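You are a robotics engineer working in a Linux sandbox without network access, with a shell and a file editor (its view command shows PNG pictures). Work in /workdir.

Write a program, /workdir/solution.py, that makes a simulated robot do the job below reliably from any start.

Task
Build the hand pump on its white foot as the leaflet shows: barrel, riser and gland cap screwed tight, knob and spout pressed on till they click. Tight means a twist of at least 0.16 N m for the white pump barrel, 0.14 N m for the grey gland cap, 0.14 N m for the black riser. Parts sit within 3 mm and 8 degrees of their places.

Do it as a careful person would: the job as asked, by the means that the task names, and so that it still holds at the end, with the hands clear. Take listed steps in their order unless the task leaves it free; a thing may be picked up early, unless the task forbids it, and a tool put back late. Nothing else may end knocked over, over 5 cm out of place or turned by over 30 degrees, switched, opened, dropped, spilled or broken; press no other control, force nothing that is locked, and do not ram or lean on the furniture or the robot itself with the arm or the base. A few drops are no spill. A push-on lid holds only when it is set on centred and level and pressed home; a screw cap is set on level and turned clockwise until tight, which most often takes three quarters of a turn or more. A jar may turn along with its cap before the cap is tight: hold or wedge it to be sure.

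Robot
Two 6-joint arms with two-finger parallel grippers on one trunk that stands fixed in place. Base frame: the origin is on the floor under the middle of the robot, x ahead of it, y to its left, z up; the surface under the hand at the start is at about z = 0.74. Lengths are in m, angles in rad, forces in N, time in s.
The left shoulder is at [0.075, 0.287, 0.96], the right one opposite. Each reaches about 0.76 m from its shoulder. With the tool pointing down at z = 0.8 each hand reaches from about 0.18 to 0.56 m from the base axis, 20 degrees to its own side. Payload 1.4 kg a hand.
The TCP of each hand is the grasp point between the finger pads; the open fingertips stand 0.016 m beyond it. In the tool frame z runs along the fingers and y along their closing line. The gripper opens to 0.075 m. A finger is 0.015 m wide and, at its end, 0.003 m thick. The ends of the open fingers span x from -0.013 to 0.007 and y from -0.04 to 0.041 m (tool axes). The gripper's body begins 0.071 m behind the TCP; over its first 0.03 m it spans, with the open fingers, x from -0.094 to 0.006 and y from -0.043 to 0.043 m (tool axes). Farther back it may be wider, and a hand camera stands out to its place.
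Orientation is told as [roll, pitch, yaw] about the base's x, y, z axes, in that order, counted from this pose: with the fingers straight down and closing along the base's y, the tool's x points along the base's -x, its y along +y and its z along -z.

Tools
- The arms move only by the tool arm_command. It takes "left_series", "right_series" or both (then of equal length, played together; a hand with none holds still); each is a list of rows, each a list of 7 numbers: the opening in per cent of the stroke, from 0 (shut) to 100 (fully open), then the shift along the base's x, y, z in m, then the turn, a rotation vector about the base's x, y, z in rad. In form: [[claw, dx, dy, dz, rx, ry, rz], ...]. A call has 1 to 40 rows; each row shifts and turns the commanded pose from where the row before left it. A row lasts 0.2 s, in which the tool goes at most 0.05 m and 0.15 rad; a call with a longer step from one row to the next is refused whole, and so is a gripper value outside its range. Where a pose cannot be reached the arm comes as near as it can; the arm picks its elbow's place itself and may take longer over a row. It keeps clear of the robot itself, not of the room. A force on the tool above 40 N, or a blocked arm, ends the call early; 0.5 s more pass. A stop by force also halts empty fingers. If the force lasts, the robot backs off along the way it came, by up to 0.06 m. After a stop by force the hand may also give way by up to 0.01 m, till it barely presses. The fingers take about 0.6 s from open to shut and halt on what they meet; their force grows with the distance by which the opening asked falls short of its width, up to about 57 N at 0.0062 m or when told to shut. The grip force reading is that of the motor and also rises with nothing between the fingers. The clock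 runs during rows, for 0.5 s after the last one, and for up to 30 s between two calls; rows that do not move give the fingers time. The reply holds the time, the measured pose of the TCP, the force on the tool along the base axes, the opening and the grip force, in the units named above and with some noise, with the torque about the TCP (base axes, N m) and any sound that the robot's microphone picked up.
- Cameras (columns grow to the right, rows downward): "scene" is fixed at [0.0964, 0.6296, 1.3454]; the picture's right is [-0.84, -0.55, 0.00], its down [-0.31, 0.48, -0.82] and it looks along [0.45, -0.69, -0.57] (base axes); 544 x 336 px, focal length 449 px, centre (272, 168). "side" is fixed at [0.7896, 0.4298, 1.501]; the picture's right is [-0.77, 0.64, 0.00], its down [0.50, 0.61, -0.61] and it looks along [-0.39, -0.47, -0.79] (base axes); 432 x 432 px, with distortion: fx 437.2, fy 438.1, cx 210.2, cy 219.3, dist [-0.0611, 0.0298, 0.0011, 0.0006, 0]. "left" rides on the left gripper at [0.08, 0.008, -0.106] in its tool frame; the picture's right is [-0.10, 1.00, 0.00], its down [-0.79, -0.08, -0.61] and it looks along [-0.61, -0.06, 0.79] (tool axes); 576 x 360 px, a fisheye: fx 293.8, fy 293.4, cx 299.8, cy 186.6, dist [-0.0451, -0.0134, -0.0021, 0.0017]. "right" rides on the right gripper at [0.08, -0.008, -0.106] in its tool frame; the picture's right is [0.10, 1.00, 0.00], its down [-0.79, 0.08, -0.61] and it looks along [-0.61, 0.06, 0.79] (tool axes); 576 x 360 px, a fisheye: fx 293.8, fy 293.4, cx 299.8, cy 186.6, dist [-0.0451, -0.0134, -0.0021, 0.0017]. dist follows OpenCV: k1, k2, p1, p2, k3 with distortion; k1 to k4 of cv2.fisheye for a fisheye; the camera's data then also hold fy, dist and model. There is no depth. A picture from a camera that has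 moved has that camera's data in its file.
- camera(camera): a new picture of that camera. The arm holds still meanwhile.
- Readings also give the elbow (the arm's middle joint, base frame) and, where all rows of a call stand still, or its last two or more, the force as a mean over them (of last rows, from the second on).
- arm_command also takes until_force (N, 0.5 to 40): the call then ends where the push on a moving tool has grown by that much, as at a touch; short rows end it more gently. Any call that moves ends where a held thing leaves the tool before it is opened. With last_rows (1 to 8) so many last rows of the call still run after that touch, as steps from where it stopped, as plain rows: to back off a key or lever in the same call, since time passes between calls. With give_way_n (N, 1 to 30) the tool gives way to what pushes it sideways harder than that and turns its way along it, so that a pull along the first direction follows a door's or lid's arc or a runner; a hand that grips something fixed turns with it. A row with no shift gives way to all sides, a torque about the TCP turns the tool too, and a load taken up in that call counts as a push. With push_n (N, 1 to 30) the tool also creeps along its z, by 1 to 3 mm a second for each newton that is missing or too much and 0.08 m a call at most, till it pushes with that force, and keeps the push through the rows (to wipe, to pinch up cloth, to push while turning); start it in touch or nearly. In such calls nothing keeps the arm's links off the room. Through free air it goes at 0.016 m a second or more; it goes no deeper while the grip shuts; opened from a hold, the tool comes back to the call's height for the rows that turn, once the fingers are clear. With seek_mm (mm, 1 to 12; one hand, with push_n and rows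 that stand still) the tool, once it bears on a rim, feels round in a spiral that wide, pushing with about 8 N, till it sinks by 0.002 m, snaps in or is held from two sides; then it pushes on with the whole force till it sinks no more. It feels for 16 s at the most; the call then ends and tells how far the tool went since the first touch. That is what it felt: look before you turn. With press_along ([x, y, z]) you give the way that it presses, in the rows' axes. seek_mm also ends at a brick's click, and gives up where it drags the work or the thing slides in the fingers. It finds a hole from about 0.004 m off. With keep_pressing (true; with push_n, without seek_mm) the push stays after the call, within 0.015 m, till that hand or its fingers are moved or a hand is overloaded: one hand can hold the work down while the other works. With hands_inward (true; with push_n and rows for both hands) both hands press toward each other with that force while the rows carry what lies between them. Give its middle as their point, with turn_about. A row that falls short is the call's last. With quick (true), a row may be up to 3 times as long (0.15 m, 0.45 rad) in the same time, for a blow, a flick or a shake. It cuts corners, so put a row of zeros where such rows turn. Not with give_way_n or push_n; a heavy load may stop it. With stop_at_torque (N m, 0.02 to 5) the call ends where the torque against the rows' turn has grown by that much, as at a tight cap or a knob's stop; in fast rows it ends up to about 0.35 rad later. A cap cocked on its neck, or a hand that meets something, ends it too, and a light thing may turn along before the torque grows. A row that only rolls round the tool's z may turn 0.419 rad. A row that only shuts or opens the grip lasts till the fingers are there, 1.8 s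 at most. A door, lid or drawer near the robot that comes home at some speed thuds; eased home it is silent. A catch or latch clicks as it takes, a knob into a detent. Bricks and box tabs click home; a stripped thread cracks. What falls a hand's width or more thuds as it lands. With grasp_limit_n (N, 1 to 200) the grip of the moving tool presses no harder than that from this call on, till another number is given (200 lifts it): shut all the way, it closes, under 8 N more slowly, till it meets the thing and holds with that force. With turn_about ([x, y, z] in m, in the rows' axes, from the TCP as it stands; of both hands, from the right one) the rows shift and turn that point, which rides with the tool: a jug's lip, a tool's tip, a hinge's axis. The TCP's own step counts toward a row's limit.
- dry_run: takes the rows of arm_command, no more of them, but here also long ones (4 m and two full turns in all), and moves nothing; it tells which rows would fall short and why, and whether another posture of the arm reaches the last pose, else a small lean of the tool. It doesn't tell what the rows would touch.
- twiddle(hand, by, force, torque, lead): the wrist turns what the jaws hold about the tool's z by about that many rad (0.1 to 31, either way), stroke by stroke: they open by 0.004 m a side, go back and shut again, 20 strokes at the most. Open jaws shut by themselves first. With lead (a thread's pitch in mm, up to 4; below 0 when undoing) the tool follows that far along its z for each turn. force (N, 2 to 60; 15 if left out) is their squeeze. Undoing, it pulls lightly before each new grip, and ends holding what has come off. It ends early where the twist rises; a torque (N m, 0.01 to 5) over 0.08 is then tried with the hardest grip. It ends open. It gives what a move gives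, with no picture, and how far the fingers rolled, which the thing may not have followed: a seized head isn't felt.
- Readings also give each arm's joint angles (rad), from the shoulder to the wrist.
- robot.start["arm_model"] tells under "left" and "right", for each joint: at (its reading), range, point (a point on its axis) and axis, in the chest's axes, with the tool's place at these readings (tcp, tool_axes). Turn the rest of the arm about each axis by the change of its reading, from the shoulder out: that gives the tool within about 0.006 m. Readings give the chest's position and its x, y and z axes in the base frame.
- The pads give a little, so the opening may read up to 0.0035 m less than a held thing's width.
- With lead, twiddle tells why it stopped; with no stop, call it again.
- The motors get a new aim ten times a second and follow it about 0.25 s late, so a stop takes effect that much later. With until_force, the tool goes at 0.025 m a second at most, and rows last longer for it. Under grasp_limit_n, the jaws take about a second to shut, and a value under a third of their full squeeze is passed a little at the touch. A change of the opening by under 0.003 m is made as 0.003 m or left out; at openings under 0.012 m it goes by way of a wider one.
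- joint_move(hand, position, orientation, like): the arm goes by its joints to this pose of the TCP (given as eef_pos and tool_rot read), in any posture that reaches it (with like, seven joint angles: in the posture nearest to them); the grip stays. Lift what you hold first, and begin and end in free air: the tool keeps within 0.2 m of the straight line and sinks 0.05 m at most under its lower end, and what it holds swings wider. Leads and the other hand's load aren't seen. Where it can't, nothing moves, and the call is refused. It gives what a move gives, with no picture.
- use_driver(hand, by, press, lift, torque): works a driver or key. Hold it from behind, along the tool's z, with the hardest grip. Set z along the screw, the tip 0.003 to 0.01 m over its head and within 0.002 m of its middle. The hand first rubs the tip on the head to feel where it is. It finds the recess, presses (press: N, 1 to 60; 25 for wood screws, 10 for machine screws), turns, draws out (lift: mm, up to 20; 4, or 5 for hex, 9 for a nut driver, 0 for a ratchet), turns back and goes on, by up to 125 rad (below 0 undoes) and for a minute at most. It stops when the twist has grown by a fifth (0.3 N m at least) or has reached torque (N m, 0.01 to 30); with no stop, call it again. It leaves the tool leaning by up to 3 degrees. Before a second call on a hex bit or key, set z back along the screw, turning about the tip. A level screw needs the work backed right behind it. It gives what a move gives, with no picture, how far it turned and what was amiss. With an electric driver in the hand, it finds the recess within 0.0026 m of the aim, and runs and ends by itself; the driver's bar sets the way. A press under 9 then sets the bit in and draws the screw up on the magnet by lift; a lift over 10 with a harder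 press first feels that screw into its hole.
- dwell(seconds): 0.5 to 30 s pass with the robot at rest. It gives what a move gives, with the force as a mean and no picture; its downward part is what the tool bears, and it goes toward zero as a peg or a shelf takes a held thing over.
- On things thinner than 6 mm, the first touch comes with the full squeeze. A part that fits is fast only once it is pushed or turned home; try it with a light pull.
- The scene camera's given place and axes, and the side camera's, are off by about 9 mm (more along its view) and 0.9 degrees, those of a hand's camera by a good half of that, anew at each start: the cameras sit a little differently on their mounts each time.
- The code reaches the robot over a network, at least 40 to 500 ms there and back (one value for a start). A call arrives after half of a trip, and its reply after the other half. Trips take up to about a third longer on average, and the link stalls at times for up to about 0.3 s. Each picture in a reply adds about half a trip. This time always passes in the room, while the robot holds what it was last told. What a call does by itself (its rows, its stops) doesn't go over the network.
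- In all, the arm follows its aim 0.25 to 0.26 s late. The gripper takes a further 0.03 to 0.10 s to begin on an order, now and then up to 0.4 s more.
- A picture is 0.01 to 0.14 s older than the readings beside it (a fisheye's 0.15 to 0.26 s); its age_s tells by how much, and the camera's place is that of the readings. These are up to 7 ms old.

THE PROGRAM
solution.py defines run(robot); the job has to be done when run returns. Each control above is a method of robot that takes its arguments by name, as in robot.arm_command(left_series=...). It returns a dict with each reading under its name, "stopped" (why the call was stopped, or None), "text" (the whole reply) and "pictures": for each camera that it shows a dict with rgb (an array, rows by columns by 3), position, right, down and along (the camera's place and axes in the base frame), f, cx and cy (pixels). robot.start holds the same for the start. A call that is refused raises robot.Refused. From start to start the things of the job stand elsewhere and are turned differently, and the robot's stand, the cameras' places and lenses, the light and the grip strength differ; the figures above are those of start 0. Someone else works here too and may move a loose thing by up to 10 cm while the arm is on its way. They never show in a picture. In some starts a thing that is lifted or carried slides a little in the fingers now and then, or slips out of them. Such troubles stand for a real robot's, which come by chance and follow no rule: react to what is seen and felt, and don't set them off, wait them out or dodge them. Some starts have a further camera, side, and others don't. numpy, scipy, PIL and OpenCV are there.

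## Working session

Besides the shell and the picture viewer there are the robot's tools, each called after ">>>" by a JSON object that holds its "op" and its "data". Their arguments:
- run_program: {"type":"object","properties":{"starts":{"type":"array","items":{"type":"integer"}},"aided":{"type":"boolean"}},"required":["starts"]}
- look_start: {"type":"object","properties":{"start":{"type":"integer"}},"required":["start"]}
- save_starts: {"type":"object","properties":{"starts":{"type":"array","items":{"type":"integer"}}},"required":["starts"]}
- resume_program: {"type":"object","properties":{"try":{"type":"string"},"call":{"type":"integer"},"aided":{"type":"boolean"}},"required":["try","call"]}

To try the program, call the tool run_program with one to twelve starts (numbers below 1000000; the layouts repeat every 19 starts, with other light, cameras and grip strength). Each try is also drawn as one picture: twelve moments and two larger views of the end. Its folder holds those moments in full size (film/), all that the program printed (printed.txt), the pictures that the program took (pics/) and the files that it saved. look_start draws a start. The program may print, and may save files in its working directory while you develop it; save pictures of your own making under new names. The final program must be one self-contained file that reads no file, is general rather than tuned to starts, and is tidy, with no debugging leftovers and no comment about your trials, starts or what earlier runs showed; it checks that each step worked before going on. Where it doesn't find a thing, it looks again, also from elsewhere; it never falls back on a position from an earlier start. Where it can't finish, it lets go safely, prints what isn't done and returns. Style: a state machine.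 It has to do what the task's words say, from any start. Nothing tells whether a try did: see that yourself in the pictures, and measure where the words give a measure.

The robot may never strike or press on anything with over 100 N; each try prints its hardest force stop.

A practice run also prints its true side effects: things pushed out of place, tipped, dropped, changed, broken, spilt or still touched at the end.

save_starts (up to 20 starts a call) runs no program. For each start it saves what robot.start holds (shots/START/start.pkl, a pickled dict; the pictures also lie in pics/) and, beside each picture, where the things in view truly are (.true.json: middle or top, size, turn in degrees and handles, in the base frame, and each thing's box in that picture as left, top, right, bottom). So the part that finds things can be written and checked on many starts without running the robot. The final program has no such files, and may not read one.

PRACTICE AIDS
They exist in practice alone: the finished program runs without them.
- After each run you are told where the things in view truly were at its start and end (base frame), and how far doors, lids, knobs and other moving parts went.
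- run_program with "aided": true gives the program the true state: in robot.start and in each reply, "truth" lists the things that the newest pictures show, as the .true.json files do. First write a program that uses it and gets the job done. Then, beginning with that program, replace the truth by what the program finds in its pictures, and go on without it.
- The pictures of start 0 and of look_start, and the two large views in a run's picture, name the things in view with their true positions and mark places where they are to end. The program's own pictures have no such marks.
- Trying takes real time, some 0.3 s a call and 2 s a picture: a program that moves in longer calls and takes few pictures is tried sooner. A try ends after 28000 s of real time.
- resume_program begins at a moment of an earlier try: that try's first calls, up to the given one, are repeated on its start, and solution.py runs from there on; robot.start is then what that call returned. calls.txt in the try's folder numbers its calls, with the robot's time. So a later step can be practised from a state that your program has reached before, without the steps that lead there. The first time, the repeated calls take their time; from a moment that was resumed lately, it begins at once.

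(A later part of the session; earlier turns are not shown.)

```bash
cd /workdir && cat src/20_shapes.py src/60_finding.py dev/hook.py dev/p5.py dev/whole.py dev/sm.py ed.py
```

```text
# ---------------------------------------------------------------------------- shapes
# A shape gives the signed distance of points to its surface, the edges that an eye at some place
# could see on it, as points with tangents, and lumps: sets of points whose convex hulls cover it.
# All are in the shape's own frame.

def join_edges(pieces):
    return np.vstack([p for p, _ in pieces]), np.vstack([t for _, t in pieces])


def ring_edge(centre, radius, spacing, start=0.0, end=2 * np.pi):
    out = circle(max(6, int((end - start) * radius / spacing)), start, end)
    return centre + radius * out, np.cross(UP, out)


def line_edge(a, b, spacing):
    count = max(1, int(norm(np.subtract(b, a)) / spacing))
    return line(a, b, count), np.tile(unit(np.subtract(b, a)), (count, 1))


class Lathe:
    """A solid of revolution about z. Its profile, (radius, height) in mm, runs outward along the
    bottom, up the outside and back in; creases are the corners that show as lines."""
    CELL, BORDER = 0.2 * MM, 40 * MM

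    def __init__(self, profile, creases=()):
        self.profile, self.creases = np.array(profile, float) * MM, creases
        self.radius, self.height = self.profile.max(axis=0)
        self.middle = UP * self.height / 2
        self.bound = np.hypot(self.radius, self.height / 2)
        self.sides = np.roll(self.profile, -1, axis=0) - self.profile
        self.normals = unit(self.sides[:, ::-1] * [1, -1])
        self.lumps = [np.vstack([circle(14) * r + UP * z for r, z in (corner, corner + side)])
                      for corner, side, normal in zip(self.profile, self.sides, self.normals) if normal[0] > 0.2]
        self.field = None

    def distance(self, points):
        if self.field is None:
            size = (np.array([self.radius, self.height + self.BORDER]) + self.BORDER) / self.CELL
            solid = np.zeros(size.astype(int)[::-1], np.uint8)
            corners = (self.profile + [0, self.BORDER]) / self.CELL
            cv2.fillPoly(solid, [np.rint(corners * 16).astype(np.int32)], 1, shift=4)
            self.field = self.CELL * (ndimage.distance_transform_edt(1 - solid)
                                      - np.maximum(ndimage.distance_transform_edt(solid) - 1, 0))
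        col = np.hypot(points[..., 0], points[..., 1]) / self.CELL + 0.5
        row = (points[..., 2] + self.BORDER) / self.CELL + 0.5
        return self.field[np.clip(row, 0, self.field.shape[0] - 1).astype(int),
                          np.minimum(col, self.field.shape[1] - 1).astype(int)]

    def edges(self, eye, spacing):
        pieces = []
        away, bearing = np.hypot(eye[0], eye[1]) + 1e-9, np.arctan2(eye[1], eye[0])
        for i, (r, z) in enumerate(self.profile):
            if r > 0:
                points, tangents = ring_edge(UP * z, r, spacing)
                sight = np.stack([points[:, :2] @ eye[:2] / r - r, eye[2] - points[:, 2]], axis=1)
                before, after = (sight @ self.normals[[i - 1, i]].T > 0).T
                shown = before | after if i in self.creases else before ^ after
                pieces.append((points[shown], tangents[shown]))
            outward, upward = self.normals[i]
            if outward > 0.2 and norm(self.sides[i]) > 0.8 * spacing:
                cosine = (r - upward / outward * (eye[2] - z)) / away
                if abs(cosine) < 1:
                    r2, z2 = self.profile[i] + self.sides[i]
                    for angle in bearing + np.array([1, -1]) * np.arccos(cosine):
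                        out = np.array([np.cos(angle), np.sin(angle), 0])
                        pieces.append(line_edge(out * r + UP * z, out * r2 + UP * z2, spacing))
        return join_edges(pieces)

    def resting_turns(self):
        """How it can lie on a table: on either end, or on a side of its convex outline that has
        the centre of its mass above it."""
        cells = np.mgrid[0:self.radius:0.5 * MM, 0:1, 0:self.height:0.5 * MM].reshape(3, -1).T
        centre = np.array([0, np.average(cells[:, 2], weights=cells[:, 0] * (self.distance(cells) <= 0))])
        outline = np.vstack([self.profile, self.profile * [-1, 1]])
        hull = ConvexHull(outline)
        tilts = [np.arctan2(outward, -upward) for (outward, upward, _), (a, b) in zip(hull.equations, outline[hull.simplices])
                 if outward > 0.1 and min((centre - a) @ unit(b - a), (centre - b) @ unit(a - b)) > MM]
        return [rot_y(tilt) for tilt in [0.0, *sorted(tilts), np.pi]]

    def skin(self, spacing):
        """Points spread over the surface, and their normals."""
        pieces = []
        for corner, side, normal in zip(self.profile, self.sides, self.normals):
            for r, z in line(corner, corner + side, max(1, round(norm(side) / spacing))):
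                if r > 0:
                    out = circle(max(5, int(2 * np.pi * r / spacing)))
                    pieces.append((out * r + UP * z, out * normal[0] + UP * normal[1]))
        return join_edges(pieces)


class Spout:
    """A turned stem along z with a bent tube on top, whose hook points along x."""

    def __init__(self, stem, tube, bend, sweep, tail):
        self.stem, self.tube = stem, tube * MM
        angles = np.linspace(0, sweep * DEG, 25)
        self.tangents = np.stack([np.sin(angles), 0 * angles, np.cos(angles)], axis=1)
        self.path = UP * stem.height + bend * MM * np.stack(
            [1 - np.cos(angles), 0 * angles, np.sin(angles)], axis=1)
        end = self.path[-1] + self.tangents[-1] * tail * MM
        self.path = np.vstack([self.path, line(self.path[-1], end, 3), end])
        self.tangents = np.vstack([self.tangents, np.tile(self.tangents[-1], (4, 1))])
        self.radius, self.height = stem.radius, self.path[:, 2].max() + self.tube
        self.middle = np.array([0.4 * bend * MM, 0, 0.55 * self.height])
        self.bound = max(norm(self.middle), norm(self.path - self.middle).max()) + self.tube
        self.lumps = stem.lumps + [np.vstack([self.path[i] + self.tube * self.tube_ring(i, 10) for i in (k, k + 4)])
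                                   for k in range(0, len(self.path) - 4, 4)]

    def distance(self, points):
        nearest = self.stem.distance(points)
        for centre in self.path[:-3:2]:
            nearest = np.minimum(nearest, norm(points - centre) - self.tube)
        return nearest

    def resting_turns(self):
        return [rot_x(side * 93 * DEG) @ rot_z(-side * 1.5 * DEG) for side in (1, -1)]

    def tube_ring(self, index, count):
        across = np.cross(self.tangents[index], [0, 1, 0])
        return circle(count)[:, :2] @ np.array([across, [0, 1, 0]])

    def edges(self, eye, spacing):
        points, tangents = self.stem.edges(eye, spacing)
        below = points[:, 2] < self.stem.height - 1e-6
        every = max(1, round(spacing / norm(self.path[1] - self.path[0])))
        path, along = self.path[:-1:every], self.tangents[:-1:every]
        across = self.tube * unit(np.cross(along, path - eye))
        out = self.tube_ring(-1, max(6, int(2 * np.pi * self.tube / spacing)))
        return join_edges([(points[below], tangents[below]), (path + across, along),
                           (path - across, along),
                           (self.path[-1] + self.tube * out, np.cross(self.tangents[-1], out))])

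    def skin(self, spacing):
        every = max(1, round(spacing / norm(self.path[1] - self.path[0])))
        pieces = [self.stem.skin(spacing)]
        for index in range(len(self.path) - 1, 0, -every):
            out = self.tube_ring(index, max(5, int(2 * np.pi * self.tube / spacing)))
            pieces.append((self.path[index] + self.tube * out, out))
        return join_edges(pieces)


class Convex:
    """The convex hull of some corners, given in mm."""

    def __init__(self, corners):
        self.corners = np.array(corners, float) * MM
        self.hull = ConvexHull(self.corners)
        self.middle = self.corners.mean(axis=0)
        self.bound = norm(self.corners - self.middle).max()
        self.lumps = [np.vstack([self.corners] + [line(a, b, 2) for a in self.corners for b in self.corners])]

    def distance(self, points):
        return (points @ self.hull.equations[:, :3].T + self.hull.equations[:, 3]).max(axis=-1)

    def surface(self, spacing):
        """Points spread over the surface, corners first."""
        faces = self.corners[self.hull.simplices]
        ribs = np.vstack([line(face[i - 1], face[i], 24) for face in faces for i in range(3)])
        inner = np.vstack([line(face[0], end, 12) for face in faces for end in line(face[1], face[2], 12)])
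        points = list(self.corners)
        for point in np.vstack([ribs, inner]):
            if norm(np.array(points) - point).min() > spacing:
                points.append(point)
        return np.array(points)


def box(xs, ys, zs):
    return Convex([(x, y, z) for x in xs for y in ys for z in zs])


@dataclass
class Body:
    """A shape at a pose."""
    shape: object
    pose: np.ndarray

    def distance(self, points):
        return self.shape.distance(apply(inverse(self.pose), points))

    def hides(self, points, eye, slack):
        """For which points the line of sight passes the surface nearer than the slack."""
        sight, length = unit(eye - points), norm(eye - points)
        to_middle = apply(self.pose, self.shape.middle) - points
        along = np.sum(to_middle * sight, axis=1)
        half = np.sqrt(np.maximum((self.shape.bound + 2 * MM) ** 2 - norm(to_middle) ** 2 + along ** 2, 0))
        first, last = np.maximum(along - half, 0), np.minimum(along + half, length - 25 * MM)
        hidden = last > first
        if hidden.any():
            steps = first[hidden, None] + (last - first)[hidden, None] * np.linspace(0.1, 1, 36) ** 2
            samples = points[hidden, None] + steps[..., None] * sight[hidden, None]
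            hidden[hidden] = self.distance(samples).min(axis=1) < slack
        return hidden
# ---------------------------------------------------------------------------- finding the parts

@dataclass
class Sighting:
    """Where a part is, how firmly that is known, and how well the pictures bore it out."""
    pose: np.ndarray
    information: np.ndarray
    merit: float = 0.0
    count: int = 0


def resting(shift, turn):
    """The information about a thing that rests on the table, but may be shifted and turned on it."""
    return spread([shift, shift, 0.3 * MM], [0.4 * DEG, 0.4 * DEG, turn])


def colour_share(part, view, pose, blockers):
    """How much of the part's face has its colours in this view."""
    points, normals = apply(pose, part.skin), part.skin_normals @ pose[:3, :3].T
    points = points[np.sum(normals * unit(view.eye - points), axis=1) > 0.4]
    points = points[::len(points) // 60 + 1]
    spots = view.index(view.project(points[view.shows(points, blockers)]))
    return np.max([view.classes[name][spots] for name in part.colours], axis=0).mean() / 255 if len(spots[0]) else 0.0


def measure(part, views, pose, information, blockers, reaches=(4, 3, 2, 2)):
    """Fits a part in each view by itself, since each camera is a little off, and merges the fits."""
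    lever = frame(place=part.shape.middle)
    total, pull, merits, counts = information.copy(), np.zeros(6), [0.0], [0]
    for view in views:
        doubt = view.doubt_at(apply(pose, part.shape.middle))
        prior = np.linalg.inv(np.linalg.inv(information) + doubt)
        fit = fit_pose(part.shape, [view], pose, prior, reaches, blockers)
        if fit.count >= 12:
            merits.append(fit.support * min(1.0, 0.15 + 1.2 * colour_share(part, view, fit.pose, blockers)))
            counts.append(fit.count)
            if fit.support > 0.4:
                softened = np.linalg.inv(2 * np.eye(6) + fit.information @ doubt)
                total += softened @ fit.information
                pull += softened @ (fit.information + prior) @ difference(fit.pose @ lever, pose @ lever)
    pose = nudged(pose @ lever, np.linalg.solve(total, pull)) @ inverse(lever)
    return Sighting(pose, total, np.dot(merits, counts) / max(sum(counts), 1), sum(counts))


def best_views(views, pose, part, blockers, most):
    """The views that show the most of a part at this pose."""
    points = apply(pose, part.skin[::len(part.skin) // 20])
    worth = np.array([view.shows(points, blockers).mean() ** 2 / norm(points.mean(axis=0) - view.eye) for view in views])
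    return [views[i] for i in np.argsort(-worth)[:most] if worth[i] > max(0.35 * worth.max(), 0.3)]


def colour_matches(part, rest, views, hidden, cells, cluttered):
    """Places where a level cut through the resting part meets its colours, with their scores."""
    step = Ground.CELL
    reach = int((part.shape.bound + 20 * MM) / step)
    window = cells[:2 * reach + 1, :2 * reach + 1] - cells[reach, reach]

    def cut(yaw, z):
        inside = (Body(part.shape, frame(rot_z(yaw)) @ rest).distance(window + UP * z) < MM).astype(np.uint8)
        if part.round and inside.any():
            cv2.fillConvexPoly(inside, cv2.convexHull(np.argwhere(inside.T)), 1)
        return inside > 0

    heights = TABLE_Z + np.arange(5, 45, 2) * MM
    height = np.average(heights, weights=np.array([cut(0, z).mean() for z in heights]) ** 10)
    share, seen = np.zeros(cells.shape[:2], np.float32), np.zeros(cells.shape[:2], np.float32)
    for view, mask in zip(views, hidden):
        points = cells * [1, 1, 0] + UP * height
        spots = view.index(view.project(points))
        weight = (view.usable & ~mask)[spots] * ramp(norm(points - view.eye), 0.6, 0.3)
        share += weight * view.classes[part.colours[0]][spots] / 255
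        seen += weight
    share /= seen + 0.1
    on_end = part.round and abs(rest[2, 2]) > 0.99
    yaws = np.arange(0, 360, 360 if on_end else 12) * DEG
    scores = []
    for yaw in yaws:
        inside = cut(yaw, height)
        away = ndimage.distance_transform_edt(~inside) * step
        near, around = (away > 4 * MM) & (away < 11 * MM), (away > 10 * MM) & (away < 20 * MM)
        scores.append(cv2.filter2D(share, -1, inside / inside.sum() - 0.8 * near / near.sum())
                      - 0.6 * cv2.filter2D(cluttered, -1, around / around.sum()))
    best, turns = np.max(scores, axis=0), yaws[np.argmax(scores, axis=0)]
    peaks = np.argwhere((best == ndimage.maximum_filter(best, 9)) & (best > 0.1))
    return sorted(((best[i, j], frame(rot_z(turns[i, j]), cells[i, j] * [1, 1, 0]) @ rest) for i, j in peaks),
                  key=lambda match: -match[0])[:4]


def align(part, views, pose, bodies):
    """Slides and turns a resting part till its outline matches best, and measures it there."""
    good = best_views(views, pose, part, bodies, 5)
    if not good or min(body.distance(apply(pose, part.skin[::5])).min() for body in bodies) < -10 * MM:
        return Sighting(pose, None)
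    middle = apply(pose, part.shape.middle)
    yaws = (0,) if part.round and abs(pose[2, 2]) > 0.99 else np.arange(-16, 17, 4) * DEG
    shifts = np.mgrid[-9:10:1.5, -9:10:1.5, 0:1].reshape(3, -1).T * MM
    others = np.vstack([shifted(turned_about(pose, middle, rot_z(yaw)), shifts) for yaw in yaws])
    pose = others[outline_scores(part.shape, good, pose, others, bodies).argmax()]
    return measure(part, good, pose, resting(2 * MM, 3 * DEG), bodies)


def search_part(part, views, ground, bodies, near=None):
    """Sightings of a part that rests on the table, anywhere or near a point; the best come first."""
    window = np.s_[:, :]
    if near is not None:
        window = tuple(slice(max(spot - 55, 0), spot + 56) for spot in ground.index(near))
    cells = ground.cells[window]
    cluttered = ((ground.free > 0) & ~ground.on_table()[1])[window]
    for body in bodies:
        cluttered &= body.distance(cells + UP * 10 * MM) > 5 * MM
    hidden = [view.silhouette(bodies + view.blockers, 2) for view in views]
    matches = [match for rest in part.rests
               for match in colour_matches(part, rest, views, hidden, cells, cluttered.astype(np.float32))]
    poses = [pose for score, pose in matches if score > 0.5 * max(score for score, _ in matches)]
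    poses += [turned_about(pose, apply(pose, part.shape.middle), rot_z(np.pi)) for pose in poses
              if part.round and abs(pose[2, 2]) < 0.99]
    return sorted((align(part, views, pose, bodies) for pose in poses), key=lambda sighting: -sighting.merit)
# logging hooks for practice runs
from util import *
import lib,builtins,traceback,functools
LOG=open("log.txt","w");T0=time.process_time();REC=[];NC=[0]
def log(*a): builtins.print('[%d]'%NC[0],*[np.array2string(x,precision=2,suppress_small=True,max_line_width=200) if isinstance(x,np.ndarray) else ('%.3g'%x if isinstance(x,float) else x) for x in a],file=LOG,flush=True)
def mm(d): return np.r_[d[:3]*1e3,d[3:]/DEG].round(1)
def after(cls,name):
    def deco(f):
        old=getattr(cls,name)
        @functools.wraps(old)
        def new(self,*a,**k):
            r=old(self,*a,**k);f(self,r,*a,**k);return r
        setattr(cls,name,new)
    return deco
class Counting:
    def __init__(s,r): s.r=r;s.start=r.start;s.Refused=r.Refused
    def __getattr__(s,n):
        f=getattr(s.r,n)
        def g(*a,**k):
            NC[0]+=1;r=f(*a,**k)
            if r.get('stopped') or 'out of reach' in r['text']: log('  STOP',r.get('stopped') or 'out of reach')
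            for l in r['text'].split('\n'):
                if any(w in l for w in ('sound','click','thud','crack','heard')): log('  SOUND',l[:160])
            return r
        return g
@after(Bench,'look')
def _(s,v,arm):
    REC.append(pack(v,arm,n=NC[0],ok=v.sighted,doubt=v.doubt,hold=s.hold and (s.hold.part.name,s.hold.pose),things={**{p.name:x.pose for p,x in s.loose.items()},**{p.name:x for p,x in s.built.items()}}))
@after(Bench,'survey')
def _(s,r):
    log('foot',s.foot[:2,3],*['%s %.2f'%(p.name.split()[-1],x.merit) for p,x in s.loose.items()])
@after(Bench,'hunt')
def _(s,r,p): log('  hunt',p.name,r and '%.2f'%s.loose[p].merit,r and apply(s.loose[p].pose,p.shape.middle)*1e3)
@after(Job,'note')
def _(s,r,t): log('NOTE',t)
@after(Arm,'straight')
def _(s,r,tool,*a,**k):
    if r>2.5*MM and k.get('free',True): log('  straight',mm(difference(s.tool,tool))[:3])
@after(Arm,'settle')
def _(s,r,tool,onward,point=(0,0,0),**k): log('  settle',((apply(s.tool,np.array(point))-apply(tool,np.array(point)))*1e3).round(1),where(s))
def where(s):
    h=CUR[0].bench.hold
    if not h: return ''
    p=inverse(CUR[0].bench.foot)@s.tool@h.pose;return '%s %s'%(((p[:3,3]-h.part.seat*[1,1,0])*1e3).round(1),(p[:2,2]/DEG).round(1))
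@after(Arm,'push')
def _(s,r,tools,point,force,**k):
    if len(tools)!=4: log('  push',force,where(s),np.array(s.reply[s.hand+'_force']))
@after(Job,'feel_hold')
def _(s,r):
    if sys._getframe(2).f_code.co_name=='set_in': log('  in',where(s.bench.hold.arm))
@after(Bench,'lowest_hold')
def _(s,r,*a): log('  lowest',r*1e3)
@after(Bench,'sight_opening')
def _(s,r,v,h):
    if h: log('  opening',r[:2]*1e3)
@after(Bench,'sight_built')
def _(s,r,part,views):
    p=inverse(s.foot)@r.pose;log('  built %.2f %d'%(r.merit,r.count),((p[:3,3]-part.seat*[1,1,0])*1e3).round(1),(p[:2,2]/DEG).round(1),'yaw %.0f'%(np.arctan2(p[1,0],p[0,0])/DEG))
@after(Job,'reach_seated')
def _(s,r,*a): log('  stroke',r[0].arm.hand,'tilt %.0f arc %.0f w %.0f op %.0f z %.0f'%(np.arccos(-r[0].tool[2,2])/DEG,r[1][-1]/DEG,r[0].width*1e3,r[0].opening*1e3,(r[0].tool[2,3]-TABLE_Z)*1e3))
_st=Job.stroke
def st(s,*a):
    o=[]
    try:
        for t in _st(s,*a): o.append(t);yield t
    finally: log('   tw',' '.join('%d'%(t*100) for t in o))
Job.stroke=st
@after(Arm,'grip')
def _(s,r,f):
    if sys._getframe(3).f_code.co_name!='screw': log('  grip',f,s.width*1e3,s.reply[s.hand+'_finger_force'])
_sh=Bench.sight_hold
def sh(s,v):
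    p=s.hold.pose;r=_sh(s,v);m=frame(place=s.hold.part.shape.middle);log('  hold',float(r),mm(difference(s.hold.pose@m,p@m)),'foot',v.sighted);REC[-1]['hold']=(s.hold.part.name,s.hold.pose);return r
Bench.sight_hold=sh
def legs(j):
    o='';g=j.grasps
    for l in j.legs or []:
        T=g.tools[l.kind,0];tau=np.arctan2(T[0,2],-T[2,2])/DEG if g.part.round else np.arccos(-T[2,2])/DEG
        o+=' |%s t%d z%d ->%s'%(l.hand[0],round(tau),(T@[0,0,.016,1])[2]*1e3,'seat' if l.goal.seat else '%d(%.2f,%.2f)'%(np.arccos(np.clip(l.goal.pose[2,2],-1,1))/DEG,*l.goal.pose[:2,3]))
    return o
def drive(j,state,stop=lambda j,s:False):
    try:
        while state and not stop(j,state):
            if state.__name__=='next_part' and j.todo and CK: checkpoint(j,'%d%s'%(9-len(j.todo),'' if j.todo[0] is not BARREL else chr(102-len(j.after_barrel))))
            if state.__name__ not in('next_part','locate','plan','pick','carry'): log(state.__name__.upper(),j.part and j.part.name.split()[-1],legs(j) if state.__name__ in('approach','set_in','set_down') else '')
            try: state=state()
            except (Trouble,j.robot.Refused) as t: log('TROUBLE',t);j.troubles.append(str(t));state=j.recover if len(j.troubles)<15 else None
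    except Exception: log(traceback.format_exc());state=None
    return state
def save(j):
    pickle.dump((j.bench.foot,REC,{p.name:x for p,x in j.bench.built.items()}),open('log.pkl','wb'));log('cpu',time.process_time()-T0)
def slim(v):
    w=copy(v);w.rgb=w.slope_x=w.slope_y=None;w.classes={'table':v.classes['table']};return w
def checkpoint(j,name):
    r=j.robot;j.robot=None
    for a in j.bench.arms.values():a.robot=None
    G=j.grasps,j.start,j.legs,j.outlook
    if name[0].isdigit(): j.grasps=j.start=j.legs=j.outlook=None
    for v in j.bench.surveyed: v.strokes=None
    V=j.bench.surveyed;j.bench.surveyed=[slim(v) for v in V]
    pickle.dump((j,NC[0]),open(name+'.ck','wb'));j.robot=r;j.bench.surveyed=V;j.grasps,j.start,j.legs,j.outlook=G;log('CK',name)
    for a in j.bench.arms.values():a.robot=r
def restore(robot,f):
    import io
    j,NC[0]=pickle.load(open(f,'rb'));j.robot=robot;byname={p.name:p for p in PARTS};b=j.bench
    for a in b.arms.values():a.robot=robot
    j.todo=[byname[p.name] for p in j.todo];b.loose={byname[p.name]:x for p,x in b.loose.items()};b.built={byname[p.name]:x for p,x in b.built.items()}
    b.traces={byname[p.name]:x for p,x in b.traces.items()};j.after_barrel=[byname[p.name] for p in j.after_barrel];j.part=j.part and byname[j.part.name]
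    if b.hold:b.hold.part=byname[b.hold.part.name]
    if j.grasps:j.grasps.part=byname[j.grasps.part.name]
    return j
LAGS=[];CK=True
_ll=Lag.learn
def ll(s,q,ways,lead): LAGS.append((s.hand,NC[0],q,ways,lead,CUR and CUR[0].bench.hold and CUR[0].bench.hold.part.name));_ll(s,q,ways,lead)
Lag.learn=ll;CUR=[]
_dr=drive
def drive(j,*a,**k): CUR[:]=[j];return _dr(j,*a,**k)
_sv=save
def save(j): log('END todo',len(j.todo));_sv(j);pickle.dump(LAGS,open('lags.pkl','wb'))
import os;os.chdir('/tmp')
from hook import *
j=restore(None,sys.argv[1]);b=j.bench;p=j.part;g=Grasps(p)
print(b.foot[:2,3],b.loose[p].pose.round(3),len(g.costs))
s=Stand(b,g,b.loose[p].pose);print('start reach',np.isfinite(s.costs).sum(1),s.costs.min(1));s.check();print('start room',np.isfinite(s.costs).sum(1),s.costs.min(1))
t=seat_stands(b,g)[0];print('seat',np.isfinite(t.costs).sum(1),t.costs.min(1));t.check();print('seat',np.isfinite(t.costs).sum(1),t.costs.min(1))
R=relay_stands(b,g);print(len(R))
tau=np.arctan2(g.tools[:,0,0,2],-g.tools[:,0,2,2])/DEG
print('start',sorted(set(tau[np.isfinite(s.costs).any(0)].round())));print('seat',sorted(set(tau[np.isfinite(t.costs).any(0)].round())))
H=b.ground.heights;im=cv2.applyColorMap(np.clip(H*2000,0,255).astype(np.uint8),cv2.COLORMAP_VIRIDIS)
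for B in b.bodies():
    i=b.ground.index(apply(B.pose,np.vstack(B.shape.lumps)));im[i]=(0,0,255)
cv2.imwrite('/workdir/v/a.png',cv2.resize(im[::-1,::-1],None,fx=2,fy=2,interpolation=0))
import sys;sys.path.insert(0,'/workdir/dev')
from hook import *
def run(robot):
    j=Job(Counting(robot));drive(j,j.survey,lambda j,s:len(j.troubles)>4);save(j)
# sm.py run...: short digest of the logs
import sys,glob,re
for r in sys.argv[1:]:
  for f in sorted(glob.glob('/workdir/runs/%s*/log.txt'%r)):
    o=[];pk=0;st=0;L=open(f).read().split('\n')
    for l in L:
        m=re.match(r'\[(\d+)\] +(.*)',l)
        if not m:
            if l.strip(): o.append('\n   !'+l[:150])
            continue
        n,t=m.groups();t=re.sub(' +',' ',t)
        if t.startswith('in '): pk+=1;continue
        if t.startswith('tw'): st+=1;continue
        if pk and t.split()[0].isupper() and not t.startswith(('STOP','SOUND')): o.append('p%d'%pk);pk=0
        if st and t.split()[0].isupper(): o.append('s%d'%st);st=0
        if t.startswith('foot'): o.append(' '.join(x[1:] for x in t.split()[3:] if x.startswith('0.')))
        elif t.startswith('CK'): o.append('#'+t[3:])
        elif t.startswith(('TROUBLE','NOTE')): o.append('[%s %s]'%(n,t.split(' ',1)[1][:28]))
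        elif t.startswith('SET_DOWN'): o.append('dn') if o[-1]!='dn' else 0
        elif t.startswith(('PUT_BACK','SWIVEL')): o.append(t.split()[0].lower())
        elif t.startswith('hunt'): o.append('hunt:'+' '.join(t.split('[')[0].split()[-2:]))
        elif t.startswith('STOP'): o.append('<%s %s>'%(n,t.split('):')[-1][:22].strip())) if 'blocked' not in t else o.append('b')
        elif t.startswith('SOUND'): o.append('*'+t.split()[-1])
        elif t.startswith(('END','Trace')): o.append(t[:60])
    print(f.split('/')[-2],' '.join(o))
def sub(f,a,b):
    f='/workdir/src/'+f if '/' not in f else f
    t=open(f).read();assert t.count(a)==1,(f,a,t.count(a));open(f,'w').write(t.replace(a,b))
def between(f,a,b,new):
    f='/workdir/src/'+f if '/' not in f else f
    t=open(f).read();assert t.count(a)==1,(f,a,t.count(a));i=t.index(a);j=t.index(b,i) if b else len(t);open(f,'w').write(t[:i]+new+t[j:])
```

```bash
cd /workdir && sed -n 278,312p src/70_bench.py; cat src/55_colours.py src/25_models.py; python dev/sm.py 030; cat dev/show.py
```

```text
        prior = spread([1.2 * MM, 0.5 * MM, 1.2 * MM], [0.8 * DEG, 2 * DEG, 3 * DEG], axes)
        fit = fit_pose(hold.part.shape, [local], hold.pose, prior, (5, 3, 2, 2), bodies, pivot=pivot)
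        shifts = np.mgrid[-6:7:1.5, 0:1, -15:16:1.5].reshape(3, -1).T * MM @ axes.T
        others = np.vstack([shifted(turned_about(hold.pose, pivot, rot_y(turn)), shifts) for turn in np.arange(-24, 25, 3) * DEG])
        slid = others[outline_scores(hold.part.shape, [local], hold.pose, others, bodies).argmax()]
        rival = fit_pose(hold.part.shape, [local], slid, prior, (5, 3, 2, 2), bodies, pivot=pivot)
        fit = rival if rival.support > fit.support + 0.08 and rival.count > 0.6 * fit.count else fit
        if fit.support > 0.35:
            hold.pose = fit.pose
        return fit.support

    def lowest_hold(self, seat, opening):
        """The height above its seat to which the hand can take the part and still open."""
        hold = self.hold
        heights = hold.part.perch + np.arange(0.5, 7.6) * MM
        tools = shifted(seat, heights[:, None] * UP) @ inverse(hold.pose)
        q = hold.arm.model.joints(tools)[0]
        room = np.min([self.room(hold.arm, tools, q, width, self.bodies())[0] for width in (hold.width, opening)], axis=0)
        return heights[np.argmax(room >= min(MM, room.max()))]

    def sight_opening(self, view, host):
        """How far to the side of its place the top of a built part shows in this view."""
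        if host is None:
            return np.zeros(3)
        pose, top = self.built[host], UP * host.skin[:, 2].max()
        play = spread(0.3 * MM, (2 if host is PLUNGER else 0.2) * DEG)
        prior = np.linalg.inv(np.linalg.inv(play) + view.doubt_at(pose[:3, 3]))
        fit = fit_pose(host.shape, [view], pose, prior, (6, 4, 3, 2, 2), self.bodies(without=host), pivot=pose[:3, 3])
        seen = fit.pose if fit.support > 0.4 else pose
        return (apply(seen, top) - apply(self.foot, host.seat)) * [1, 1, 0]

    def sight_built(self, part, views):
        """Measures a part on its seat, or caught above it."""
        pose, bodies = frame(self.built[part][:3, :3], apply(self.foot, part.seat)), self.bodies(without=part)
        prior = spread([0.7 * MM, 0.7 * MM, 2 * MM], [1.5 * DEG, 1.5 * DEG, 8 * DEG])
# ---------------------------------------------------------------------------- colours and free space

class Palette:
    """Sorts one camera's pixels into colour classes, judged against the white foot and the table."""

    def __init__(self):
        self.whites, self.tables = [], []

    def learn(self, view, foot, blockers):
        colours = log_colours(view)
        plate = np.vstack([line((x, -25 * MM, 29 * MM), (x, 15 * MM, 29 * MM), 12) for x in (-0.012, 0, 0.012)])
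        around = np.vstack([circle(80) * [0.08 + k, 0.125 + k, 0] for k in np.arange(0, 0.08, 0.01)])
        for points, found in ((plate, self.whites), (around, self.tables)):
            placed = apply(foot, points)
            shown = view.shows(placed, blockers)
            if shown.mean() > 0.4:
                red, green, blue = colours[view.index(view.project(placed[shown]))].T
                tints = np.stack([red - green, blue - green], axis=1)[green < np.log(245)]
                if len(tints) > 10:
                    near = norm(tints[:, None] - tints[::3]) < 0.04
                    found.append(tints[near[:, near.sum(axis=0).argmax()]].mean(axis=0))

    def sort(self, view):
        """Gives the view a map for each class, from 0 to 1."""
        table = np.median(self.tables, axis=0)
        white = np.median(self.whites, axis=0) if self.whites else table + [0.13, -0.04]
        gap = max(white[0] - table[0], 0.08)
        red, green, blue = np.moveaxis(log_colours(view) - np.float32([white[0], 0, white[1]]), -1, 0)
        redder, bluer = red - green + white[0] - table[0], blue - green + white[1] - table[1]
        tinted = (redder < 0.42 * gap) & (redder > -0.16) & (abs(bluer) < 0.11) & view.usable
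        weights = tinted / (ndimage.uniform_filter(tinted.astype(np.float32), 5) + 1e-6) < 1.05
        typical = np.median(green[tinted & weights]) if (tinted & weights).sum() > 500 else np.median(green)
        light = green - typical
        bare = tinted & (light > -0.85) & (light < 0.6)
        bare = cv2.morphologyEx(cv2.medianBlur(bare.astype(np.uint8), 3), cv2.MORPH_OPEN, np.ones((4, 4), np.uint8))
        plain = (1 - bare) * ramp(np.hypot(red - green, blue - green), 0.26, 0.16)
        lit = ramp(np.maximum(np.maximum(red, green), blue) - typical, -1.1, -0.7)
        classes = dict(table=bare, green=lit * ramp(green - np.maximum(red + 0.2, blue), 0.1, 0.22),
                       red=lit * ramp(red - np.maximum(green, blue), 0.4, 0.6),
                       blue=lit * ramp(blue - np.maximum(red, green - 0.35), 0.45, 0.6),
                       yellow=lit * ramp(np.minimum(red + 0.2, green) - blue, 0.7, 1.0) * ramp(red - green, 0.3, 0.2),
                       white=plain * ramp(light, 0.0, 0.3), black=ramp(light, -0.45, -0.8) * (1 - bare),
                       grey=plain * ramp(light, -1.0, -0.6) * ramp(light, 0.75, 0.5), metal=plain * ramp(light, -1.3, -0.7))
        view.classes = {name: (255 * share * view.usable).astype(np.uint8) for name, share in classes.items()}


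class Ground:
    """The heights of all that stands about and is no known body, in a grid laid out by the foot.
    Space is free where a camera has seen the bare table through it."""
    CELL, LAYER, TOP = 3 * MM, 6 * MM, 0.24
    CORNER, SIZE = np.array([-0.39, -0.57, 0.0]), (240, 350)
    LEVELS = np.array([0, 6, 12, 18, 24, 30, 42, 54, 72, 96, 120, 150, 192]) * MM

    def __init__(self, foot):
        self.corner = foot @ frame(place=self.CORNER)
        self.cells = apply(self.corner, np.moveaxis(np.indices((*self.SIZE, 1))[..., 0], 0, -1) * self.CELL)
        self.free = np.full(self.SIZE, self.TOP)
        self.heights = self.inside = self.field = None

    def index(self, points):
        spots = np.rint(apply(inverse(self.corner), points)[..., :2] / self.CELL).astype(int)
        return np.clip(spots[..., 0], 0, self.SIZE[0] - 1), np.clip(spots[..., 1], 0, self.SIZE[1] - 1)

    def carve(self, view):
        bare = (cv2.erode(view.classes["table"], np.ones((3, 3), np.uint8)) > 0) & ~view.silhouette(view.blockers, 4)
        for level in self.LEVELS:
            left = (self.free > level) & (norm(self.cells - view.eye) < 0.48)
            self.free[left] = np.where(bare[view.index(view.project(self.cells[left] + UP * level))], level, self.free[left])

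    def on_table(self):
        """The cells short of the table's front edge and its left end, and those that lie in the
        open air next to these."""
        table = ndimage.binary_opening(self.free == 0, np.ones((5, 5)))
        rows, cols = np.indices(self.SIZE)
        behind = rows - np.percentile(table.argmax(axis=0)[table.any(axis=0)], 25)
        within = cols[:, ::-1] - np.percentile(table[:, ::-1].argmax(axis=1)[table.any(axis=1)], 25)
        return np.minimum(behind, within) > 7, (behind < 6) | ((within < 4) & (within > -16))

    def update(self, views, bodies):
        """Works out the heights of what these bodies don't explain in the views, and the distance
        to them from each point above the table."""
        suspect, covered = np.zeros(self.SIZE, bool), np.zeros(self.SIZE, bool)
        for view in views:
            spots = view.index(view.project(self.cells))
            seen = (view.usable & ~view.silhouette(view.blockers, 4))[spots] & (norm(self.cells - view.eye) < 0.48)
            known = view.silhouette(bodies, 4)[spots]
            covered |= seen & known
            suspect |= seen & ~known & (view.classes["table"][spots] == 0)
        inside, air = self.on_table()
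        solid = ndimage.binary_opening((self.free > 0) & (suspect | ~covered) & ~air, np.ones((5, 5)))
        self.heights = np.where(solid, ndimage.median_filter(self.free, 3) + MM, 0)
        self.inside = inside & ~solid
        empty = np.arange(0, self.TOP + 2 * self.LAYER, self.LAYER) >= self.heights[..., None]
        self.field = ndimage.distance_transform_edt(empty, (self.CELL, self.CELL, self.LAYER)).astype(np.float32)

    def distance(self, points):
        layer = np.clip((points[..., 2] - TABLE_Z) / self.LAYER + 0.5, 0, self.field.shape[2] - 1).astype(int)
        return self.field[(*self.index(points), layer)] + np.maximum(points[..., 2] - TABLE_Z - self.TOP, 0)
class Foot:
    """The foot on its board. The origin is under the board's middle, x runs toward the hose and
    y toward the big boss."""
    middle, bound = np.array([0, 0, 20 * MM]), 118 * MM

    def __init__(self, board=(54.9, 100, 18, 6), plate=(30.7, 48, -48, 29.1), screws=(42.9, 88.1, 20, -8.1, 3.6),
                 big=(39.9, 13, 17, 43.4), small=(-45.2, 3.9, 10.7, 43.6)):
        self.board, self.plate, self.screws = (np.array(x) * MM for x in (board, plate, screws))
        self.bosses = [Body(Lathe([(bore, plate[3]), (outer, plate[3]), (outer, top), (bore, top)], (2, 3)),
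                            frame(place=(0, y * MM, 0))) for y, bore, outer, top in (big, small)]
        slab = box((-board[0], board[0]), (-board[1], board[1]), (0, board[2]))
        oval = np.vstack([circle(16) * plate[0] + [0, y, z] for y in plate[1:3] for z in (board[2], plate[3])])
        self.lumps = [*slab.lumps, oval * MM] + [apply(boss.pose, boss.shape.lumps[0]) for boss in self.bosses]

    def distance(self, points):
        x, y, z = np.moveaxis(points, -1, 0)
        half_x, half_y, board_top, _ = self.board
        radius, front, back, plate_top = self.plate
        board = np.maximum(np.maximum(abs(x) - half_x, abs(y) - half_y), z - board_top)
        plate = np.maximum(np.hypot(x, y - np.clip(y, back, front)) - radius, z - plate_top)
        return np.min([board, plate] + [boss.distance(points) for boss in self.bosses], axis=0)

    def edges(self, eye, spacing):
        half_x, half_y, board_top, corner = self.board
        radius, front, back, plate_top = self.plate
        wide = 1.8 * spacing
        pieces = []
        for s in (1, -1):
            for z in (0, board_top):
                pieces += [line_edge((s * half_x, corner - half_y, z), (s * half_x, half_y - corner, z), wide),
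                           line_edge((corner - half_x, s * half_y, z), (half_x - corner, s * half_y, z), wide)]
            for z in (board_top, plate_top):
                pieces += [line_edge((s * radius, back, z), (s * radius, front, z), wide),
                           ring_edge((0, front if s > 0 else back, z), radius, wide,
                                     np.pi * (s < 0), np.pi * (1 + (s < 0)))]
            x, y, plate_x, plate_y, head = self.screws
            for centre in ((s * x, y, board_top), (s * x, -y, board_top), (s * plate_x, plate_y, plate_top)):
                pieces.append(ring_edge(centre, head, spacing))
        for boss in self.bosses:
            points, tangents = boss.shape.edges(eye - boss.pose[:3, 3], spacing)
            upper = points[:, 2] > plate_top + MM
            pieces.append((apply(boss.pose, points[upper]), tangents[upper]))
        return join_edges(pieces)


# One finger in mm, in the tool's frame, with y counted from the finger's inner face.
TIP_BACK, TIP_FRONT, TIP_OUTER = (-6.6, -0.3, 16.4), (6.3, -0.2, 16.2), (7.2, 1.8, 15.5)
KNEE, HEEL, ROOT = (7.8, 6.4, -12.4), (-64.6, 2.6, -49.7), (8.1, 20.5, -47.0)
FINGER = (Convex([TIP_BACK, TIP_FRONT, TIP_OUTER, KNEE, (-6.6, 1.8, 15.5), (7.5, 0.8, -12.4),
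                  (-32, 0.8, -12.4), (-32, 5, -12.4)]),
          Convex([KNEE, HEEL, ROOT, (7.5, 0.8, -12.4), (-32, 0.8, -12.4), (-32, 5, -12.4), (8, 3, -47),
                  (-64.6, 18, -49.7)]),
          Convex([(x, y, z) for x, z in ((-58, -40), (-96, -51), (-96, -66), (8, -66), (8, -47)) for y in (3, 23)]))
PALM = box((-96, 8), (-44, 44), (-90, -62))
MOTOR = box((-78, -10), (-34, 34), (-200, -90))
CAMERA_CASE = Convex([(x, y, z) for x, z in ((91, -97), (69, -114), (107, -119), (86, -135)) for y in (-22, 22)])
CAMERA_BAR = box((-10, 75), (-16, 16), (-128, -116))
GRIPPER_BODY = (PALM, MOTOR, CAMERA_CASE, CAMERA_BAR)


def finger_poses(width):
    return [frame(np.diag([1, s, 1]), (0, s * width / 2, 0)) for s in (1, -1)]


def gripper_skin():
    """Points on the shut gripper, the way each moves as it opens, and how much each stands for."""
    pieces = []
    for side in (1, -1):
        for piece, spacing, girth in zip(FINGER, (6.5 * MM, 17 * MM, 27 * MM), (0, 3 * MM, 6 * MM)):
            pieces += [(*point * [1, side, 1], side / 2, girth) for point in piece.surface(spacing)]
    for piece in GRIPPER_BODY:
        pieces += [(*point, 0, 8 * MM) for point in piece.surface(30 * MM)]
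    pieces = np.array(pieces)
    return pieces[:, :3], pieces[:, 3:4] * [0, 1, 0], pieces[:, 4]


def gripper_points(tools, widths):
    return apply(tools, SKIN + SKIN_OPENS * np.asarray(widths)[..., None, None])


def gripper_bodies(tool, width):
    return ([Body(piece, tool @ pose) for pose in finger_poses(width) for piece in FINGER]
            + [Body(piece, tool) for piece in GRIPPER_BODY])


class FingerOutline:
    """The edges of both open fingers that their own camera sees."""
    middle, bound = np.zeros(3), 0.0

    def __init__(self, width):
        pieces = []
        for a, b, first, last in ((TIP_BACK, HEEL, 0.04, 0.6), (TIP_OUTER, KNEE, 0.08, 0.9), (KNEE, ROOT, 0.08, 0.9),
                                  (TIP_FRONT, TIP_BACK, 0.25, 0.85), (TIP_FRONT, TIP_OUTER, 0, 1)):
            a, b = np.array(a) * MM, np.array(b) * MM
            points, tangents = line_edge(a + first * (b - a), a + last * (b - a), 2.2 * MM)
            pieces += [(apply(pose, points), tangents @ pose[:3, :3]) for pose in finger_poses(width)]
        self.points, self.tangents = join_edges(pieces)

    def distance(self, points):
        return np.ones(points.shape[:-1])

    def edges(self, eye, spacing):
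        return self.points, self.tangents


FOOT = Foot()
SKIN, SKIN_OPENS, SKIN_GIRTH = gripper_skin()
LINK_GIRTH = 42 * MM
030_start1 .77 .75 .84 .81 .77 .69 .70 .65 .56 #0 p1 #1 [80 no grasp takes it to its pla] [80 no grasp takes it to its pla] [80 no grasp takes it to its pla] [80 no grasp takes it to its pla] [80 no grasp takes it to its pla] END todo 8
030_start2 .75 .80 .76 .78 .73 .66 .65 .63 #0 p1 #1 p1 #2 p1 #3a <161 STOP out of reach> [162 the arm was stopped on its w] [162 no grasp takes it to its pla] [162 no grasp takes it to its pla] [162 no grasp takes it to its pla] [162 no grasp takes it to its pla] END todo 6
030_start3 .75 .84 .74 .71 .78 .73 .74 .62 .50 #0 p1 #1 p1 #2 p1 #3a p1 s12 #4 dn p1 s12 #5 p1 #6 p4 s12 #7 p1 *snap #8 p1 *snap [723 it doesn't sit right] [740 it doesn't sit right] [756 it doesn't sit right] [771 it doesn't sit right] [785 it doesn't sit right] END todo 1
030_start4 .68 .85 .81 .83 .83 .70 .72 .63 #0 p1 #1 p1 #2 p1 #3a hunt:spout 0.61 dn p1 s13 #4 dn p1 s14 #5 p1 #6 p2 s14 #7 p1 b b *snap #8 dn p2 b *snap [783 it points aside] swivel s1 [799 it points aside] swivel [807 the fingers met something] [813 it points aside] swivel [820 the fingers met something] END todo 1
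030_start5 .80 .84 .78 .81 .79 .66 .70 .58 #0 p1 #1 p1 #2 p1 #3a hunt:spout 0.57 [141 no grasp takes it to its pla] [141 no grasp takes it to its pla] [141 no grasp takes it to its pla] [141 no grasp takes it to its pla] [141 no grasp takes it to its pla] END todo 6
030_start6 .74 .80 .71 .83 .77 .72 .67 .69 #0 p1 #1 p1 #2 p1 #3a hunt:spout 0.45 p1 s12 #4 p1 s12 #5 p1 #6 p2 s12 #7 p1 *snap #8 p3 b b b b *snap [744 it points aside] swivel <756 the held thing left t> *pop s1 [757 the hand was stopped in a st] [763 it points aside] swivel s1 [784 it doesn't sit right] [792 the fingers met something] END todo 1
# show.py run call[,call..] [R] [scale]: pictures with the model's outlines
from util import *
foot,REC,built=pickle.load(open(glob.glob('/workdir/runs/%s_*/log.pkl'%sys.argv[1] if '_' not in sys.argv[1] else '/workdir/runs/%s/log.pkl'%sys.argv[1])[0],'rb'))
by={p.name:p for p in PARTS};ims=[];s=float(sys.argv[4]) if len(sys.argv)>4 else 1.3
for n in map(int,sys.argv[2].split(',')):
    d=min(REC,key=lambda d:abs(d['n']-n));v=unpack(d);B=[Body(FOOT,foot)]+[Body(by[k].shape,x) for k,x in d.get('things',built).items() if not d['hold'] or k!=d['hold'][0]]
    at=None
    if d['hold']:
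        p=by[d['hold'][0]];B.insert(0,Body(p.shape,v.pose@inverse(d['mount'])@d['hold'][1]));at=apply(B[0].pose,p.shape.middle*.5)
    print(d['n'],d['hand'],d['q'].round(2),d['ok'])
    R=int(sys.argv[3]) if len(sys.argv)>3 else 0
    L=[apply(b.pose,v.outline(b,[c for c in B if c is not b])[0]) for b in B]
    ims.append(draw(v,[],s,at if R else None,R,pts=L))
sheet(ims,2 if len(ims)>1 else 1)
```

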